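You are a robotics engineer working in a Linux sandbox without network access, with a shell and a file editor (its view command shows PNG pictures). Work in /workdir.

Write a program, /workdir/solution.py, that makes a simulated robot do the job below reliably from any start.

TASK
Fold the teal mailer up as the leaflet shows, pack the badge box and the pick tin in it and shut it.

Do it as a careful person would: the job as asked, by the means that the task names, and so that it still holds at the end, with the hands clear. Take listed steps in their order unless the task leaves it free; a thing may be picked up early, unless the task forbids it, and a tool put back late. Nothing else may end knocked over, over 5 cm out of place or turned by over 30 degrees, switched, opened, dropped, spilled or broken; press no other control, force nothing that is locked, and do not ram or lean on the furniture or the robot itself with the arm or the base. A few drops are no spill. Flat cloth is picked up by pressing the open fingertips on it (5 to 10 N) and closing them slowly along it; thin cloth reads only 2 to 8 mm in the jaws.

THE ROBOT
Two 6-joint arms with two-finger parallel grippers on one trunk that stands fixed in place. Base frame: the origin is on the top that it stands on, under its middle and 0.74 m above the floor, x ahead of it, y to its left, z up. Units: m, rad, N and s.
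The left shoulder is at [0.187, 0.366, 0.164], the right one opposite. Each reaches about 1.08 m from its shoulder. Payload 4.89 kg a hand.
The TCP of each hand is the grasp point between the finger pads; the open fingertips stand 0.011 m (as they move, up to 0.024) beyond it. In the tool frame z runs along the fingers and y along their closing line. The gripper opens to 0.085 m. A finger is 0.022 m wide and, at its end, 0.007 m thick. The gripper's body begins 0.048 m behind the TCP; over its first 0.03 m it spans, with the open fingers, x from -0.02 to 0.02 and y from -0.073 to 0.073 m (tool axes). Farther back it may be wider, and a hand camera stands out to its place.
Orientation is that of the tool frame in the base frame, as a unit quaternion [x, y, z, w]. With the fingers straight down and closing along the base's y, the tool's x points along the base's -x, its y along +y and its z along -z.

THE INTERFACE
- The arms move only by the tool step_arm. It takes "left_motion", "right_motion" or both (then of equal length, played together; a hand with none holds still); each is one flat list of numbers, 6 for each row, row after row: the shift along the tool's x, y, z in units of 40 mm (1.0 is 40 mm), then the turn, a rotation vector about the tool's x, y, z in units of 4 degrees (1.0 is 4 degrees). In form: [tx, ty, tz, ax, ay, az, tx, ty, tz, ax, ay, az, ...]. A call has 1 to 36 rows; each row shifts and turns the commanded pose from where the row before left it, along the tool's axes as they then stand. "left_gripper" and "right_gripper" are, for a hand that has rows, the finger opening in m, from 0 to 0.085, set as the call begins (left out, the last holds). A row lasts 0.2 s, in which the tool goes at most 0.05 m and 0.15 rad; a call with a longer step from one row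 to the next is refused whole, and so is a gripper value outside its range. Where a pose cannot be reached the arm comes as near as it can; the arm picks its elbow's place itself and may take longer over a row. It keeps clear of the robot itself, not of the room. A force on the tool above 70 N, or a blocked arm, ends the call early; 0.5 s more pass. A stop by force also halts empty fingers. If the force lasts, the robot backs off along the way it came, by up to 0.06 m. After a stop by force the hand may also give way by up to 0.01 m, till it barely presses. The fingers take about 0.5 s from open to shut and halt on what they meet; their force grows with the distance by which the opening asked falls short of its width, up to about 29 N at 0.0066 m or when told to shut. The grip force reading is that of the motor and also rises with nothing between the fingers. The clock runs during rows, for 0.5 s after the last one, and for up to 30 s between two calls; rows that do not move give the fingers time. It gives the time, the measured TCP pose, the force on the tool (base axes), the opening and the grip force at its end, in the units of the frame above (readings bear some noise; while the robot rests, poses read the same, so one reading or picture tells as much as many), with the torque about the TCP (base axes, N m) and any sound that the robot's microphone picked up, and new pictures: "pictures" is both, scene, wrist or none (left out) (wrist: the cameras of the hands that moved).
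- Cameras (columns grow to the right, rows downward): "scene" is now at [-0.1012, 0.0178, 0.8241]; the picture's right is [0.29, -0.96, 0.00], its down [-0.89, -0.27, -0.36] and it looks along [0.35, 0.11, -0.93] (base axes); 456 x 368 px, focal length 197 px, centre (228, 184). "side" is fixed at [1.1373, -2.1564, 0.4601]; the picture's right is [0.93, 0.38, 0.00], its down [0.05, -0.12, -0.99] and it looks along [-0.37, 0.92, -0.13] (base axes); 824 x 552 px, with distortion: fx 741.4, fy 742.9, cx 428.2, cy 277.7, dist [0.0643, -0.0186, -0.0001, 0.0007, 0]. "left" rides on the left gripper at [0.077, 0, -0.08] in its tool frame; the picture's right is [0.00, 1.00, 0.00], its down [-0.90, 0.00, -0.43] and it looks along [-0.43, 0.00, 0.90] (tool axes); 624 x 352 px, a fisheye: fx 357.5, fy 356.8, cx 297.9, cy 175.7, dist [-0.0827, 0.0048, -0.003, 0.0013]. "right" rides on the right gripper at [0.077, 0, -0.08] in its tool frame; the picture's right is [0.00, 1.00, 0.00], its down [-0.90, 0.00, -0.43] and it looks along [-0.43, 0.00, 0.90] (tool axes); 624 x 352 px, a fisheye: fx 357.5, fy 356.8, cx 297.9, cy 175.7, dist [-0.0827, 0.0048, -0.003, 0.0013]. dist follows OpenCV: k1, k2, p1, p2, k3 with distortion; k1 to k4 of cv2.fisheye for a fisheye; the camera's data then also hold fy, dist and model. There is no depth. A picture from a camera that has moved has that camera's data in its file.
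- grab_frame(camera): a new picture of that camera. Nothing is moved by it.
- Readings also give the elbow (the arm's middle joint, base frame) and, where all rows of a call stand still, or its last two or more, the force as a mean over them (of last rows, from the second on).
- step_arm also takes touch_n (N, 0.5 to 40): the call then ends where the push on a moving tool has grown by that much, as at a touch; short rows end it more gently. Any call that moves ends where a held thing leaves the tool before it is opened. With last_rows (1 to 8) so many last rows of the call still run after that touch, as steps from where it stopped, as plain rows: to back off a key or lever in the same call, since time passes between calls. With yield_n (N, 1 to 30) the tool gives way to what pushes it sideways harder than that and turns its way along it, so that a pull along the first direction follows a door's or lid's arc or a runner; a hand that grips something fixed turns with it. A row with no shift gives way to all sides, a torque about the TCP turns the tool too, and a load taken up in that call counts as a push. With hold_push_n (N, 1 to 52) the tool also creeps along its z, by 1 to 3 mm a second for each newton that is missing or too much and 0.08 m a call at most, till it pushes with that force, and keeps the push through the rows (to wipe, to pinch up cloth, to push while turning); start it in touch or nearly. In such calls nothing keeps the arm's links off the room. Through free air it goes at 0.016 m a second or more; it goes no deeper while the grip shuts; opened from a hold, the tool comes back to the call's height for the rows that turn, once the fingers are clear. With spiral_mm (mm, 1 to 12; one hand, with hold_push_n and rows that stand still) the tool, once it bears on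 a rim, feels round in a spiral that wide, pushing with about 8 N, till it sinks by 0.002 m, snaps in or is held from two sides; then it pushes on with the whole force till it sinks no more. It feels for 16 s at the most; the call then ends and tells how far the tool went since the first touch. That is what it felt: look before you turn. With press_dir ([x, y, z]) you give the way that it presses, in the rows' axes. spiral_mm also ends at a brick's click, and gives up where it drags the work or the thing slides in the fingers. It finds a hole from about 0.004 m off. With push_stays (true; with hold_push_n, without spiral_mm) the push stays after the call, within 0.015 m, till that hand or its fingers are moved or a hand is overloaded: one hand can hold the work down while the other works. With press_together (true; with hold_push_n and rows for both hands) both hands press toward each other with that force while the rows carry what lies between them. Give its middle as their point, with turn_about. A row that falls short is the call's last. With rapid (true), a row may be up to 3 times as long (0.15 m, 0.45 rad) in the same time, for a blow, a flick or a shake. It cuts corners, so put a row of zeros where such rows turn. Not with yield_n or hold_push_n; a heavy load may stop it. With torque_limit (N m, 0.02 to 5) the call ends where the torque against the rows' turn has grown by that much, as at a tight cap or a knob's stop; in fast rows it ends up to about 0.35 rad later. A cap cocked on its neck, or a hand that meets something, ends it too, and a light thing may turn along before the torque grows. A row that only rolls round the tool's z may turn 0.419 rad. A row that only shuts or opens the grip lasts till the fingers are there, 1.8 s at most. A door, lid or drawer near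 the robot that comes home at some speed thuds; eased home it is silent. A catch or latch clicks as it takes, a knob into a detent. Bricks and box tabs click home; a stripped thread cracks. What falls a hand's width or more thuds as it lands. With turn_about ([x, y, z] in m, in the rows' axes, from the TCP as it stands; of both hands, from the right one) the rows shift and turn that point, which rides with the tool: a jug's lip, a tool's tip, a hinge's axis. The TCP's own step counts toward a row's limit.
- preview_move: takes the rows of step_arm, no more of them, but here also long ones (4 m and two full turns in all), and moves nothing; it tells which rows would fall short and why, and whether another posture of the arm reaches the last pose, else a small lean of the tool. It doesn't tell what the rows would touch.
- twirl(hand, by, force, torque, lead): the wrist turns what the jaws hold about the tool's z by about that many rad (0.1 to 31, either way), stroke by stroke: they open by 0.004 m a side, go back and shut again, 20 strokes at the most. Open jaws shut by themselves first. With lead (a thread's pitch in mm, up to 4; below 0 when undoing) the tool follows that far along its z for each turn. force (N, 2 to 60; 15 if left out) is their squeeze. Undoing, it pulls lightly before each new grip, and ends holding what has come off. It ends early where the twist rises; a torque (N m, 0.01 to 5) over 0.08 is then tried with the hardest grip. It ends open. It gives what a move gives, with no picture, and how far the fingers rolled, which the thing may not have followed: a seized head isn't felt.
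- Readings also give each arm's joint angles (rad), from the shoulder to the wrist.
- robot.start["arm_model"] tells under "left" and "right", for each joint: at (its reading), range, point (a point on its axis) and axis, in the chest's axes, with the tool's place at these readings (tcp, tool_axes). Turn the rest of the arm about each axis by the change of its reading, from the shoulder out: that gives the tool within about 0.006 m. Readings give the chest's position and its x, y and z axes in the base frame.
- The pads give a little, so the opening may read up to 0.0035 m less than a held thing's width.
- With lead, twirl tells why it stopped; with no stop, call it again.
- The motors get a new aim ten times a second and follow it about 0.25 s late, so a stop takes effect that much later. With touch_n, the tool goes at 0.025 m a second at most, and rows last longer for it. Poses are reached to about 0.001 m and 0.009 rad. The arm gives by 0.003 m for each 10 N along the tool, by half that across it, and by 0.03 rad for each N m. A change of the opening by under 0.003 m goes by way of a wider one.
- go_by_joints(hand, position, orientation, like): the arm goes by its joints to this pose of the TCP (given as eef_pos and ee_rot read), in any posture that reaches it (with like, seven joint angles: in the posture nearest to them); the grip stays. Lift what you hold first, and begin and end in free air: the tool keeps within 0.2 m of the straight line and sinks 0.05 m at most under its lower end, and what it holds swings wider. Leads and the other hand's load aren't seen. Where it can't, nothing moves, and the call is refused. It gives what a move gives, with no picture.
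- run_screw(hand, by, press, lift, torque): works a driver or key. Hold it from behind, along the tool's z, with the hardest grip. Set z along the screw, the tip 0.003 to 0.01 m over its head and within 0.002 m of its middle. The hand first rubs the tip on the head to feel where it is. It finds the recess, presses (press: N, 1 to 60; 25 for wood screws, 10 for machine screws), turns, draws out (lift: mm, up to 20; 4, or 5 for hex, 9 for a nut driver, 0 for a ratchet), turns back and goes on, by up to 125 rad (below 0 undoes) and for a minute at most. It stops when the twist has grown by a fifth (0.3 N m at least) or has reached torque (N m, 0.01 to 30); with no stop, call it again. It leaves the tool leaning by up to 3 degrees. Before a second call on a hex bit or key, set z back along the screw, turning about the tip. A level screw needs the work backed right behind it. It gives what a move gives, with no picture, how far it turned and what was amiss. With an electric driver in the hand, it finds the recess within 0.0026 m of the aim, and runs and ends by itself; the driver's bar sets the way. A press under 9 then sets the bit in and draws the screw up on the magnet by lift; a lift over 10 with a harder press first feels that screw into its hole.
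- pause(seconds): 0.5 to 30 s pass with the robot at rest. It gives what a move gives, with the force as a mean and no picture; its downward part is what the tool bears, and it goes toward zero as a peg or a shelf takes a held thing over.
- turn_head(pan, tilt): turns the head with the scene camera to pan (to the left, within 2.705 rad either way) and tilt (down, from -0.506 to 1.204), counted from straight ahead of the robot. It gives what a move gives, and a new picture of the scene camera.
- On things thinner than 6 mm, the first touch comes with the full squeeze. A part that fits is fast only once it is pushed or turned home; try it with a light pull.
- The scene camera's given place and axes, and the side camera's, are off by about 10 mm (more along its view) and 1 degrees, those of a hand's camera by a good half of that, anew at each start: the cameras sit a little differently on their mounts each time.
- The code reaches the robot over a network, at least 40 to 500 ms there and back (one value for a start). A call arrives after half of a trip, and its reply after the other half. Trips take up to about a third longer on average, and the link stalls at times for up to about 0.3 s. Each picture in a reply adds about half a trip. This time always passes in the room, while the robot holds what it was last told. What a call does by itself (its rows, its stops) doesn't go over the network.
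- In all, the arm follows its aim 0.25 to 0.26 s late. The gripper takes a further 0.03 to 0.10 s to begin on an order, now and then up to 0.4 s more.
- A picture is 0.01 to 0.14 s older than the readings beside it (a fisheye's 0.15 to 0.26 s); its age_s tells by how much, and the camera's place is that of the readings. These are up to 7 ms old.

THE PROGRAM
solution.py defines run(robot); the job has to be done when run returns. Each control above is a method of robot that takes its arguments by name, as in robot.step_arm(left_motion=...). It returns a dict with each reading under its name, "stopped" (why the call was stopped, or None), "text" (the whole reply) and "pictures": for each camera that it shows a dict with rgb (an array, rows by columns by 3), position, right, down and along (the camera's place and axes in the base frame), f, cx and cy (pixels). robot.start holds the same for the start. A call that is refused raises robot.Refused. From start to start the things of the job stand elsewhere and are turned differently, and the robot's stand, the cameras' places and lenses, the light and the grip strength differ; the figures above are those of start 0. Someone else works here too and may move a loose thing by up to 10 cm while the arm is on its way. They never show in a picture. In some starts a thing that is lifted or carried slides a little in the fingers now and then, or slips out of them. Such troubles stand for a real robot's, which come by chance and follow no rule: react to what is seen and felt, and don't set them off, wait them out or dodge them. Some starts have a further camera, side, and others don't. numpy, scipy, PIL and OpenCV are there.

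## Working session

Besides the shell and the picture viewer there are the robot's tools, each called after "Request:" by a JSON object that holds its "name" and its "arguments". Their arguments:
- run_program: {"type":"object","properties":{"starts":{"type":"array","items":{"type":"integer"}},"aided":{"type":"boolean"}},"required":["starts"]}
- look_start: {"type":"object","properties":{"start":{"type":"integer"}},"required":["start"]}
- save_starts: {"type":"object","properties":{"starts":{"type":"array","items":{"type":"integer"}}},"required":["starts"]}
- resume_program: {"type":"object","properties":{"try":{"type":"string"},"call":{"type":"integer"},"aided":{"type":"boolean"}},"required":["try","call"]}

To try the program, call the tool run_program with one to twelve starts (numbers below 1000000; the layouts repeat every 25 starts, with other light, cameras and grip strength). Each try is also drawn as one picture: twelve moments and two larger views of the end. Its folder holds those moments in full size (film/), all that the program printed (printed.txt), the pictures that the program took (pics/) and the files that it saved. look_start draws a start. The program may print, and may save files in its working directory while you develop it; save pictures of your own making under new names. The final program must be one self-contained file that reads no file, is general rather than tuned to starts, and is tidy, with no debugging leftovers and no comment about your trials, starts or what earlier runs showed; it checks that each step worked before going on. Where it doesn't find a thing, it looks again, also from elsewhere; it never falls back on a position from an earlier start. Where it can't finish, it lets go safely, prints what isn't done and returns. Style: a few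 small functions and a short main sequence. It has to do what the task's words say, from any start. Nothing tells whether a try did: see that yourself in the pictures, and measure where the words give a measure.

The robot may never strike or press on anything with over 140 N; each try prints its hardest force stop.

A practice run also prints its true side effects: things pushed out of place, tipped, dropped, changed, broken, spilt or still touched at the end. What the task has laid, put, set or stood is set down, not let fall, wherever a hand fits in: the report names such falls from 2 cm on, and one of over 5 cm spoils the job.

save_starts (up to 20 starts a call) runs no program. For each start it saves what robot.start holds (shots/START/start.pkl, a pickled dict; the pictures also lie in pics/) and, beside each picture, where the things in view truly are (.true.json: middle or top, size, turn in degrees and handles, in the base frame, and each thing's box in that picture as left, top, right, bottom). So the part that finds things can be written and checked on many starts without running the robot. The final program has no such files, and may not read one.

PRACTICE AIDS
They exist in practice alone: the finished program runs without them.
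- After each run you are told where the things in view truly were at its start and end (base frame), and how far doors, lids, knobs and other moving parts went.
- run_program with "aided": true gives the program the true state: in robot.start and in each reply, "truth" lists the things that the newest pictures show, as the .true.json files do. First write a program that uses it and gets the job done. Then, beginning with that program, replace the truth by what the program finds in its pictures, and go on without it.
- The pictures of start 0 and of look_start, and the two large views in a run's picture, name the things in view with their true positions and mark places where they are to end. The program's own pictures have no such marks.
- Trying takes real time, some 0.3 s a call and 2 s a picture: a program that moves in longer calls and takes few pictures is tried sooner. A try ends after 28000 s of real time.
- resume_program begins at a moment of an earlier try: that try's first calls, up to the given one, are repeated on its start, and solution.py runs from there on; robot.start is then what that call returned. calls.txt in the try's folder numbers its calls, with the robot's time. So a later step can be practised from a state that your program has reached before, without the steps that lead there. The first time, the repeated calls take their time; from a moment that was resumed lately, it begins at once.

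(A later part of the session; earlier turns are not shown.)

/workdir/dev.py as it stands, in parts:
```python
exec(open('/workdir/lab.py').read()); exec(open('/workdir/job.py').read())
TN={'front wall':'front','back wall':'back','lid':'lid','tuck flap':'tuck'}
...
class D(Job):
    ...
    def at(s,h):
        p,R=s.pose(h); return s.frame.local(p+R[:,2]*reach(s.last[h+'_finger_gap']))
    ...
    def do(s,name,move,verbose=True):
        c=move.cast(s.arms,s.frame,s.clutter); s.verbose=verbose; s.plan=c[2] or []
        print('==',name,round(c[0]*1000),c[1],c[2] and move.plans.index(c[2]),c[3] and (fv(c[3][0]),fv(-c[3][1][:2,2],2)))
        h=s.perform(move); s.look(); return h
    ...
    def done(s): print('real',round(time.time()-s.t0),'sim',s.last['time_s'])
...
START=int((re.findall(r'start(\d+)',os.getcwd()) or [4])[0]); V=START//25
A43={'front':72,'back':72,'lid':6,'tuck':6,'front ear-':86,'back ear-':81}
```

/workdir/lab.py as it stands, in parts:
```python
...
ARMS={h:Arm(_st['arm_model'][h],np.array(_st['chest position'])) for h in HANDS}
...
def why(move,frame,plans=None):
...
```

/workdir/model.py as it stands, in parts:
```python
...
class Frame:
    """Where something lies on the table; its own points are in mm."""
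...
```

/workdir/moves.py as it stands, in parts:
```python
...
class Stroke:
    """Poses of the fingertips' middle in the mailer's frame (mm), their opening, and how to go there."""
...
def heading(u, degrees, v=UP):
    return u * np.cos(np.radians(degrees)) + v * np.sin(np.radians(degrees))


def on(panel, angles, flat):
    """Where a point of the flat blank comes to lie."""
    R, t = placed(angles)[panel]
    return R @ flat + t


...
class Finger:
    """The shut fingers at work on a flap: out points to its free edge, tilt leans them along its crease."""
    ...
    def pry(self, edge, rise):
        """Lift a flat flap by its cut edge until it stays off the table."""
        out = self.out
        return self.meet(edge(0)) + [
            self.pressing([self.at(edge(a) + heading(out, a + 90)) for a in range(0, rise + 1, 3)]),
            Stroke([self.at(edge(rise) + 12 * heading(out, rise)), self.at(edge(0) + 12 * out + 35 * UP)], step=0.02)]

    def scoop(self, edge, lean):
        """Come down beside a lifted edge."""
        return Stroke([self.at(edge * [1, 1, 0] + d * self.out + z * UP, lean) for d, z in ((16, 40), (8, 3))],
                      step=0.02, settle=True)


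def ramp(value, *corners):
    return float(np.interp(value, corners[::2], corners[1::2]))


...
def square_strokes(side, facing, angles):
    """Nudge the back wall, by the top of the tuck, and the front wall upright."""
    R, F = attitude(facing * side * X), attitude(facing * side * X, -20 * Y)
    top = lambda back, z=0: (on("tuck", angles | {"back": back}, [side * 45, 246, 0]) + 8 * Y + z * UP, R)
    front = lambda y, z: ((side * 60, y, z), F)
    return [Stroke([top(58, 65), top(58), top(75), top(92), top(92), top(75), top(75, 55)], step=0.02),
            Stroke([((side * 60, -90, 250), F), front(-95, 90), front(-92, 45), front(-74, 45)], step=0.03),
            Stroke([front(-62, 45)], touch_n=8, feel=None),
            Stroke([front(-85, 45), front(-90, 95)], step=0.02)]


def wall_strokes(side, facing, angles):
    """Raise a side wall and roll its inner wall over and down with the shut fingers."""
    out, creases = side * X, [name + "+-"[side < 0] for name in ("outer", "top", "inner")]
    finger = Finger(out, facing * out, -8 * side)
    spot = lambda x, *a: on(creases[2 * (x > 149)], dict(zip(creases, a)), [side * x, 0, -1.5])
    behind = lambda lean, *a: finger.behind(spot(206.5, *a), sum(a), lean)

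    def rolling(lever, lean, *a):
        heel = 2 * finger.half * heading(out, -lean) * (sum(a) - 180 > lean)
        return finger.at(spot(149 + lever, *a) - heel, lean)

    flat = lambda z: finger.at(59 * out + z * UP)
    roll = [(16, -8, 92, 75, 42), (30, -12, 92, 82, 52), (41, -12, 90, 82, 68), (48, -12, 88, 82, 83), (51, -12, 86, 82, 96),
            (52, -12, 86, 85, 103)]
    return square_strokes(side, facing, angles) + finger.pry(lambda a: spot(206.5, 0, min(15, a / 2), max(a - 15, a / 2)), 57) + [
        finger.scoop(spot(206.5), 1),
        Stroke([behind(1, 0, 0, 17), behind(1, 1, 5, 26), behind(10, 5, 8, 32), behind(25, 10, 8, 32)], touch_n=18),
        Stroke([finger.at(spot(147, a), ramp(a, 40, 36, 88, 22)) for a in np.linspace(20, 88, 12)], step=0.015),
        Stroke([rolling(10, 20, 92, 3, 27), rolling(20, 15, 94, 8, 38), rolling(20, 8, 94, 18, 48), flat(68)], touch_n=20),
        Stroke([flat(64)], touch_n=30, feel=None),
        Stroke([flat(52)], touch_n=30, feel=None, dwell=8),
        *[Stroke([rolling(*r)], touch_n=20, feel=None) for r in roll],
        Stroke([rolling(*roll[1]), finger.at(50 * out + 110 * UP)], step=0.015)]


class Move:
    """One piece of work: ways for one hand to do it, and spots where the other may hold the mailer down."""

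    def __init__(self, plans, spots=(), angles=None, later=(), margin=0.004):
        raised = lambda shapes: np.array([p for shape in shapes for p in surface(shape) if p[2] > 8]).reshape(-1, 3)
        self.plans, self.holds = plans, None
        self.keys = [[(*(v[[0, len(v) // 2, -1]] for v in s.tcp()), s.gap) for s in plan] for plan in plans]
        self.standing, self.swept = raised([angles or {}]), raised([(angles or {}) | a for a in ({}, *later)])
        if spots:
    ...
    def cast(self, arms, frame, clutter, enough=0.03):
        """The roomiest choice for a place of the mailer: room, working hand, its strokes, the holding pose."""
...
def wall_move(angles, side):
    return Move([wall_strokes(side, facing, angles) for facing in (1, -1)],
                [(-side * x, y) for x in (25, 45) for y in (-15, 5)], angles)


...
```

Request:
{"name": "resume_program", "arguments": {"try": "046_start4", "call": 100, "aided": true}}

```text
start 4: the program ran to its end; ended at 245 s after 44 calls; force stops 0; side effects: none; picture: runs/053_start4/film.png
truly, at the start (base frame, m): teal mailer middle [0.301, 0.001, 0.002], turned 112.0 degrees; badge box middle [0.221, -0.269, 0.009], turned -117.0 degrees; teal mailer inside top [0.297, 0.0, 0.003], turned 112.0 degrees; pick tin middle [0.378, 0.355, 0.008], turned -39.0 degrees; teal mailer left inner wall middle [0.369, -0.163, 0.002], turned to 0.0 degrees (shut 90.0, open 0.0); teal mailer left front ear middle [0.415, -0.063, 0.002], turned to -0.0 degrees (shut 90.0, open 0.0); teal mailer left wall top middle [0.357, -0.133, 0.002], turned to 0.0 degrees (shut 90.0, open 0.0); teal mailer left outer wall middle [0.344, -0.103, 0.002], turned to -0.0 degrees (shut 90.0, open 0.0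); teal mailer left back ear middle [0.266, -0.124, 0.002], turned to 0.0 degrees (shut 90.0, open 0.0); teal mailer front wall middle [0.377, 0.033, 0.002], turned to 0.0 degrees (shut 90.0, open 0.0)
truly, at the end (base frame, m): teal mailer middle [0.321, -0.038, 0.002], turned 112.0 degrees; badge box middle [0.221, -0.269, 0.009], turned -117.0 degrees; teal mailer inside top [0.317, -0.039, 0.003], turned 112.0 degrees; pick tin middle [0.378, 0.355, 0.008], turned -39.0 degrees; teal mailer front wall middle [0.374, -0.016, 0.03], turned to 81.2 degrees (shut 90.0, open 0.0); teal mailer back wall middle [0.268, -0.059, 0.031], turned to 80.2 degrees (shut 90.0, open 0.0); teal mailer left inner wall middle [0.359, -0.131, 0.073], turned to 41.9 degrees (shut 90.0, open 0.0); teal mailer lid middle [0.26, -0.062, 0.11], turned to 5.4 degrees (shut 90.0, open 0.0); teal mailer left front ear middle [0.383, -0.1, 0.033], turned to 87.1 degrees (shut 90.0, open 0.0); teal mailer left back ear middle [0.32, -0.128, 0.033], turned to 81.2 degrees (shut 90.0, open 0.0); teal mailer left outer wall middle [0.36, -0.133, 0.024], turned to 48.7 degrees (shut 90.0, open 0.0); teal mailer left lid wing middle [0.295, -0.149, 0.111], turned to 0.6 degrees (shut 90.0, open 0.0); teal mailer left wall top middle [0.367, -0.15, 0.049], turned to 45.7 degrees (shut 90.0, open 0.0); teal mailer right outer wall middle [0.279, 0.067, 0.002], turned to 0.0 degrees (shut 90.0, open 0.0); teal mailer right front ear middle [0.335, 0.079, 0.029], turned to -0.8 degrees (shut 90.0, open 0.0); teal mailer right back ear middle [0.229, 0.036, 0.029], turned to -1.2 degrees (shut 90.0, open 0.0)
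truly, parts that move: teal mailer left inner wall turns from 90 (shut) to 0 (open) degrees: 0 at the start, 0 to 80.9 on the way, 41.9 at the end; teal mailer left front ear turns from 90 (shut) to 0 (open) degrees: -0 at the start, -0 to 99.8 on the way, 87.1 at the end; teal mailer left wall top turns from 90 (shut) to 0 (open) degrees: 0 at the start, -0.2 to 80.2 on the way, 45.7 at the end; teal mailer left outer wall turns from 90 (shut) to 0 (open) degrees: -0 at the start, -0.1 to 91.7 on the way, 48.7 at the end; teal mailer left back ear turns from 90 (shut) to 0 (open) degrees: 0 at the start, 0 to 97 on the way, 81.2 at the end; teal mailer front wall turns from 90 (shut) to 0 (open) degrees: 0 at the start, 0 to 88 on the way, 81.2 at the end; teal mailer right front ear turns from 90 (shut) to 0 (open) degrees: -0.9 at the start, -0.9 to -0.8 on the way, -0.8 at the end; teal mailer right outer wall turns from 90 (shut) to 0 (open) degrees: 0.2 at the start, 0 to 0.2 on the way, 0 at the end
M (0.304 0.000) 113.0 B=74 eB-=81 F=72 eF-=87 lid=6 tuck=6 t=179
== w- 30 right 0 ('(45 -15 3)', '(-0.00 -0.00)')
H l (45 -15 2) g0 F(11 5 42)  
0 r (-46 94 246) g0 F(0 0 0) B=80 
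1 r (-61 -74 45) g0 F(-0 -1 0) F=78 
2 r (-60 -64 44) g0 F(-1 -5 -1) F=88 
3 r (-59 -90 94) g0 F(0 0 -0) F=82 
4 r (-223 0 4) g0 F(-0 0 0)  
5 r (-220 -0 1) g0 F(-0 1 0)  
6 r! (-218 -0 1) g0 F(-0 0 -0)  
7 r (-218 -0 2) g0 F(-15 1 1)  
8 r (-187 -1 53) g0 F(-3 3 4) i-=53 t-=11 
9 r (-228 0 34) g0 F(0 -0 0) i-=22 t-=-0 
10 r (-226 0 4) g0 F(-1 -0 -0)  
11 r (-189 -0 38) g0 F(-1 1 -1) i-=36 o-=9 t-=6 
12 r (-98 -1 62) g0 F(-1 0 0) eB-=89 eF-=89 i-=23 o-=88 t-=2 (-2 -1)0/0
13 r (-69 -1 70) g0 F(1 -2 10) B=78 eB-=97 eF-=100 i-=59 o-=92 t-=20 (-2 -1)0/0
14 r (-69 -1 64) g0 F(-1 5 28) eB-=90 eF-=89 i-=35 o-=88 t-=77 (-2 -1)0/0
M (0.305 -0.001) 113.0 B=79 eB-=90 F=81 eF-=89 i-=32 lid=6 o-=87 t-=78 tuck=5 t=229
0 l (-27 -1 62) g0 F(0 -0 -0) t-=80 
  A r (-68 0 64) g0 F(0 4 28)  
1 l (-37 -0 23) g0 F(0 0 2) i-=60 
  A r (-67 -0 63) g0 F(2 4 27)  
2 l (-49 -1 10) g0 F(1 -0 2) i-=81 (-0 0)0/1
  A r (-67 -0 63) g0 F(2 6 29)  (-0 0)0/1
3 l! (-55 -1 8) g0 F(1 -1 3) i-=75 t-=73 (-18 -1)-1/0
  A r! (-68 2 50) g0 F(0 -0 1)  (-18 -1)-1/0
4 l! (-56 -1 8) g0 F(-0 0 4) i-=70 t-=68 (-23 0)-1/0
  A r! (-68 1 43) g0 F(0 -0 1)  (-23 0)-1/0
press r (-68 2 36) g0 F(1 -1 1) B=81 i-=73 t-=71 (-24 -1)-1/0
  B l (-56 -1 8) g0 F(1 0 7)  (-24 -1)-1/0
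press r (-69 1 34) g0 F(-0 1 4)  (-24 -0)-1/0
  B l (-56 -1 8) g0 F(1 2 6)  (-24 -0)-1/0
press r (-69 1 32) g0 F(-2 1 7) i-=75 t-=74 (-24 -0)-1/0
  B l (-56 -1 8) g0 F(1 1 4)  (-24 -0)-1/0
off l (-35 -1 17) g0 F(-0 -0 -0) i-=70 (-31 0)-1/0
off r (-68 2 60) g0 F(0 0 -1) eB-=84 i-=49 o-=63 t-=52 (-41 0)-1/0
M (0.321 -0.038) 112.1 B=80 eB-=82 F=81 eF-=87 i-=42 lid=5 o-=50 t-=46 tuck=5 t=244
real 127 sim 244.3
```

```bash
cd /workdir; python3 - <<'E'
s=open('moves.py').read()
a=s.index('def wall_strokes'); b=s.index('class Move:')
new='''def wall_strokes(side, facing):
    """Raise a side wall and crease its inner wall over and down with the shut fingers."""
    out, creases = side * X, [name + "+-"[side < 0] for name in ("outer", "top", "inner")]
    finger = Finger(out, facing * out, -8 * side)
    spot = lambda x, *a: on(creases[2 * (x > 149)], dict(zip(creases, a)), [side * x, 0, -1.5])
    behind = lambda lean, *a: finger.behind(spot(206.5, *a), sum(a), lean)
    toe = lambda x, z, lean: finger.at(x * out + z * UP, lean)
    heel = lambda x, z, lean: finger.at(x * out + z * UP - 2 * finger.half * heading(out, -lean), lean)
    return finger.pry(lambda a: spot(206.5, 0, min(15, a / 2), max(a - 15, a / 2)), 57) + [
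        finger.scoop(spot(206.5), 1),
        Stroke([behind(1, 0, 0, 17), behind(1, 1, 5, 26), behind(10, 5, 8, 32), behind(25, 10, 8, 32)], touch_n=18),
        Stroke([finger.at(spot(147, a), ramp(a, 40, 36, 88, 22)) for a in np.linspace(20, 88, 12)], step=0.015),
        Stroke([toe(76, 77, 20), toe(64, 80, 12), toe(60, 75, 4), toe(61, 69, 0)], touch_n=20),
        Stroke([toe(61, 69, 0)] * 20, hold_push_n=26, press_dir=-UP),
        Stroke([heel(62, 60, -8), heel(53, 42, -12), heel(55, 28, -12), heel(63, 17, -12)], step=0.008),
        Stroke([heel(72, 13, -12)], touch_n=15, feel=None, dwell=6),
        Stroke([heel(55, 28, -12), heel(53, 42, -12), toe(45, 110, 0)], step=0.015)]


def lock_strokes(side, facing):
    """Catch the creased side wall between the fingers, squeeze it and press it home with the palm."""
    out = side * X

    def fork(x, z, gap, lean=0, y=30, tilt=34):
        """The pose that has the outer fingertip at x, z."""
        finger = Finger(out, facing * Y, -side * tilt)
        return finger.at(x * out + y * Y + z * UP - (gap + 6.5) * heading(out, -lean), lean, gap)

    wide = lambda x, z, gap=85: fork(x, z, gap, 34, 0, 15)
    return [Stroke([wide(150, 110), wide(140, 36)], 85, step=0.03),
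            Stroke([wide(114, 36), wide(99, 43), wide(85, 46)], 85, step=0.01),
            Stroke([wide(85, 46, 65)] * 2, 65),
            Stroke([wide(85, 46, 45)] * 2, 45),
            Stroke([fork(85, 46, 45, 20, 12, 24), fork(85, 44, 45, 8, 24, 30), fork(85, 36, 45)], 45, touch_n=20),
            Stroke([fork(85, 27, 36)] * 2, 36),
            Stroke([fork(85, 22, 27)] * 2, 27),
            Stroke([fork(85, 20, 19)] * 2, 19),
            Stroke([fork(85, 20, 19)] * 8, 19, hold_push_n=25, press_dir=-UP, push_stays=True),
            Stroke([fork(85, 20, 10)] * 4, 10, relative=True),
            Stroke([fork(85, 20, 10)] * 8, 10, hold_push_n=40, press_dir=-UP, relative=True),
            Stroke([fork(85, 20, 10)] * 4, 4, relative=True),
            Stroke([fork(85, 20, 10)] * 8, 4, hold_push_n=45, press_dir=-UP, relative=True),
            Stroke([fork(85, z, 11) for z in (24, 24, 90)], 26, step=0.02)]


'''
s=s[:a]+new+s[b:]
s=s.replace('[wall_strokes(side, facing, angles) for facing in (1, -1)]','[square_strokes(side, a, angles) + wall_strokes(side, a) + lock_strokes(side, b) for a in (1, -1) for b in (1, -1)]')
s=s.replace('Stroke([front(-62, 45)], touch_n=8, feel=None),','Stroke([front(-63, 45)], step=0.003),')
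open('moves.py','w').write(s)
E
cat > tmp/w.py <<'E'
exec(open('/workdir/lab.py').read())
A={'front':72,'back':72,'lid':6,'tuck':6,'front ear-':86,'back ear-':81}
m=wall_move(A,-1); f=Frame(0.304,0.001,113); why(m,f); c=m.cast(ARMS,f,np.zeros((0,3))); print(c[:2],m.plans.index(c[2]),len(c[2]))
E
OMP_NUM_THREADS=1 python3 tmp/w.py
cat > solution.py <<'E'
exec(open('/workdir/dev.py').read())
def run(robot):
  x=D(robot,A43); x.shots=(19,22,26,30); x.shotcams=('right',)
  try:
    x.do('w-',wall_move(x.angles,-1))
  except Stuck as e: print('STUCK',e)
  x.done()
E
```

```text
left 0 nan 0 lim [108.  60.  39. 124.  78.   0.] roll [ 53. 175.] post 102 own 212
left 1 nan 0 lim [108.  60.  39. 124.  78.   0.] roll [-127.  175.] post 102 own 212
left 2 nan 0 lim [108.  60.  39. 124.  78. 102.] roll [-39.  73.] post 102 own 212
left 3 nan 0 lim [108.  60.  39. 124.  78.  48.] roll [-127.   -5.] post 102 own 212
right 0 nan 0 lim [124.  71.  31. 140.  71.  56.] roll [-119.    9.] post 132 own 179
right 1 nan 0 lim [124.  71.  31. 140.  71.  -3.] roll [-178.  173.] post 132 own 179
right 2 nan 0 lim [124.  71.  31. 140.  71.  62.] roll [-23. 113.] post 120 own 179
right 3 nan 0 lim [124.  71.  31. 140.  71.  -3.] roll [-178.  173.] post 120 own 179
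(np.float64(0.03), 'right') 0 32
```

Request:
{"name": "resume_program", "arguments": {"try": "046_start4", "call": 100, "aided": true}}

```text
start 4: the program ran to its end; ended at 276 s after 59 calls; force stops 0; side effects: none; picture: runs/054_start4/film.png
truly, at the start (base frame, m): teal mailer middle [0.301, 0.001, 0.002], turned 112.0 degrees; badge box middle [0.221, -0.269, 0.009], turned -117.0 degrees; teal mailer inside top [0.297, 0.0, 0.003], turned 112.0 degrees; pick tin middle [0.378, 0.355, 0.008], turned -39.0 degrees; teal mailer left inner wall middle [0.369, -0.163, 0.002], turned to 0.0 degrees (shut 90.0, open 0.0); teal mailer left front ear middle [0.415, -0.063, 0.002], turned to -0.0 degrees (shut 90.0, open 0.0); teal mailer left wall top middle [0.357, -0.133, 0.002], turned to 0.0 degrees (shut 90.0, open 0.0); teal mailer left outer wall middle [0.344, -0.103, 0.002], turned to -0.0 degrees (shut 90.0, open 0.0); teal mailer left back ear middle [0.266, -0.124, 0.002], turned to 0.0 degrees (shut 90.0, open 0.0); teal mailer front wall middle [0.377, 0.033, 0.002], turned to 0.0 degrees (shut 90.0, open 0.0)
truly, at the end (base frame, m): teal mailer middle [0.303, 0.002, 0.002], turned 111.0 degrees; badge box middle [0.221, -0.269, 0.009], turned -117.0 degrees; teal mailer inside top [0.299, 0.0, 0.003], turned 111.0 degrees; pick tin middle [0.378, 0.355, 0.008], turned -39.0 degrees; teal mailer left inner wall middle [0.337, -0.085, 0.062], turned to 71.2 degrees (shut 90.0, open 0.0); teal mailer left lid wing middle [0.276, -0.109, 0.111], turned to 0.6 degrees (shut 90.0, open 0.0); teal mailer right front ear middle [0.32, 0.119, 0.029], turned to -0.8 degrees (shut 90.0, open 0.0); teal mailer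 right outer wall middle [0.262, 0.107, 0.002], turned to 0.8 degrees (shut 90.0, open 0.0); teal mailer left back ear middle [0.301, -0.089, 0.033], turned to 80.7 degrees (shut 90.0, open 0.0); teal mailer front wall middle [0.357, 0.023, 0.03], turned to 79.3 degrees (shut 90.0, open 0.0); teal mailer left outer wall middle [0.34, -0.094, 0.024], turned to 50.5 degrees (shut 90.0, open 0.0); teal mailer left front ear middle [0.365, -0.061, 0.033], turned to 86.7 degrees (shut 90.0, open 0.0); teal mailer right back ear middle [0.212, 0.076, 0.029], turned to -1.2 degrees (shut 90.0, open 0.0); teal mailer back wall middle [0.249, -0.019, 0.031], turned to 79.9 degrees (shut 90.0, open 0.0); teal mailer lid middle [0.241, -0.022, 0.11], turned to 6.3 degrees (shut 90.0, open 0.0); teal mailer right wall top middle [0.25, 0.137, 0.002], turned to -0.2 degrees (shut 90.0, open 0.0)
truly, parts that move: teal mailer left inner wall turns from 90 (shut) to 0 (open) degrees: 0 at the start, 0 to 121.4 on the way, 71.2 at the end; teal mailer left front ear turns from 90 (shut) to 0 (open) degrees: -0 at the start, -0 to 99 on the way, 86.7 at the end; teal mailer left wall top turns from 90 (shut) to 0 (open) degrees: 0 at the start, -0.2 to 76 on the way, 41.3 at the end; teal mailer left outer wall turns from 90 (shut) to 0 (open) degrees: -0 at the start, -0 to 92 on the way, 50.5 at the end; teal mailer left back ear turns from 90 (shut) to 0 (open) degrees: 0 at the start, 0 to 98.6 on the way, 80.7 at the end; teal mailer front wall turns from 90 (shut) to 0 (open) degrees: 0 at the start, 0 to 81.2 on the way, 79.3 at the end; teal mailer right front ear turns from 90 (shut) to 0 (open) degrees: -0.9 at the start, -0.9 to -0.8 on the way, -0.8 at the end; teal mailer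 right outer wall turns from 90 (shut) to 0 (open) degrees: 0.2 at the start, 0.2 to 0.8 on the way, 0.8 at the end
M (0.304 0.000) 113.0 B=74 eB-=81 F=72 eF-=87 lid=6 tuck=6 t=179
== w- 30 right 0 ('(25 -15 9)', '(0.54 -0.00)')
H l (25 -15 8) g0 F(2 4 43)  
0 r (-45 92 246) g0 F(1 0 1) B=80 
1 r (-58 -75 44) g0 F(1 -1 0) F=77 
2 r (-60 -67 46) g0 F(0 -10 1) F=81 (0 2)-2/0
3 r (-59 -91 94) g0 F(1 0 1) F=79 (0 2)-2/0
4 r (-224 0 4) g0 F(-0 -0 0)  (0 2)-2/0
5 r (-221 0 2) g0 F(0 0 -0)  (0 2)-2/0
6 r! (-217 0 1) g0 F(-0 0 -1)  (0 2)-2/0
7 r (-217 0 2) g0 F(-15 -0 -0)  (0 2)-2/0
8 r (-186 -1 53) g0 F(-4 1 4) i-=52 t-=11 (0 2)-2/0
9 r (-228 1 34) g0 F(-1 -0 -0) i-=22 t-=-0 (0 2)-2/0
10 r (-225 0 4) g0 F(-0 1 -1)  (0 2)-2/0
11 r (-189 0 38) g0 F(-1 1 0) i-=37 o-=8 t-=7 (0 2)-2/0
12 r (-97 0 63) g0 F(-1 -2 2) B=78 eB-=88 i-=23 o-=87 t-=2 (1 1)-2/0
13 r (-71 -0 72) g0 F(1 -0 4) eB-=99 eF-=99 i-=61 o-=92 t-=15 (1 1)-2/0
14 r (-72 -1 63) g0 F(0 6 26) eB-=88 eF-=88 i-=34 o-=86 t-=76 (1 0)-2/0
15 r (-52 0 8) g0 F(4 1 3) i-=100 o-=89 t-=67 (1 0)-2/0
16 r (-60 -0 5) g0 F(3 0 5) B=80 i-=113 t-=62 (1 0)-2/0
17 r (-57 1 102) g0 F(-0 1 1) eB-=81 eF-=84 i-=66 t-=41 (1 0)-2/0
18 r (-108 2 53) g85 F(0 -0 -0) o-=50 (1 0)-2/0
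19 r (-53 0 63) g85 F(-1 -0 -1) B=78 eB-=88 eF-=88 o-=86 (1 0)-2/0
20 r (-61 1 57) g65 F(-0 0 -1)  (1 0)-2/0
21 r (-69 1 52) g46 F(-1 0 0)  (1 0)-2/0
22 r (-63 30 33) g46 F(-1 1 0) i-=84 o-=88 t-=52 (1 0)-2/0
23 r (-67 30 25) g36 F(0 0 2) eB-=92 eF-=91 i-=92 t-=57 (1 0)-2/0
24 r (-71 31 19) g27 F(-1 -1 -1) i-=105 o-=90 (1 0)-2/0
25 r (-75 30 19) g19 F(3 1 3) i-=112 (1 0)-2/0
26 r (-76 30 19) g19 F(2 -0 -0) eB-=90 i-=117 t-=52 (-0 1)-2/0
27 r (-77 30 12) g13 F(-4 -1 7) i-=121 (-0 1)-2/0
28 r (-77 27 9) g13 F(-7 7 38) i-=119 t-=57 (1 0)-2/0
29 r (-79 27 9) g11 F(-11 8 36)  (1 0)-2/0
30 r (-79 27 8) g10 F(-11 7 52) B=80 t-=60 (1 0)-2/0
31 r (-77 29 85) g26 F(-0 1 -0) eB-=81 eF-=87 i-=71 o-=51 t-=41 (1 0)-2/0
M (0.303 0.002) 111.1 B=80 eB-=81 F=79 eF-=87 i-=71 lid=6 o-=50 t-=41 tuck=6 t=276
real 194 sim 275.6
```

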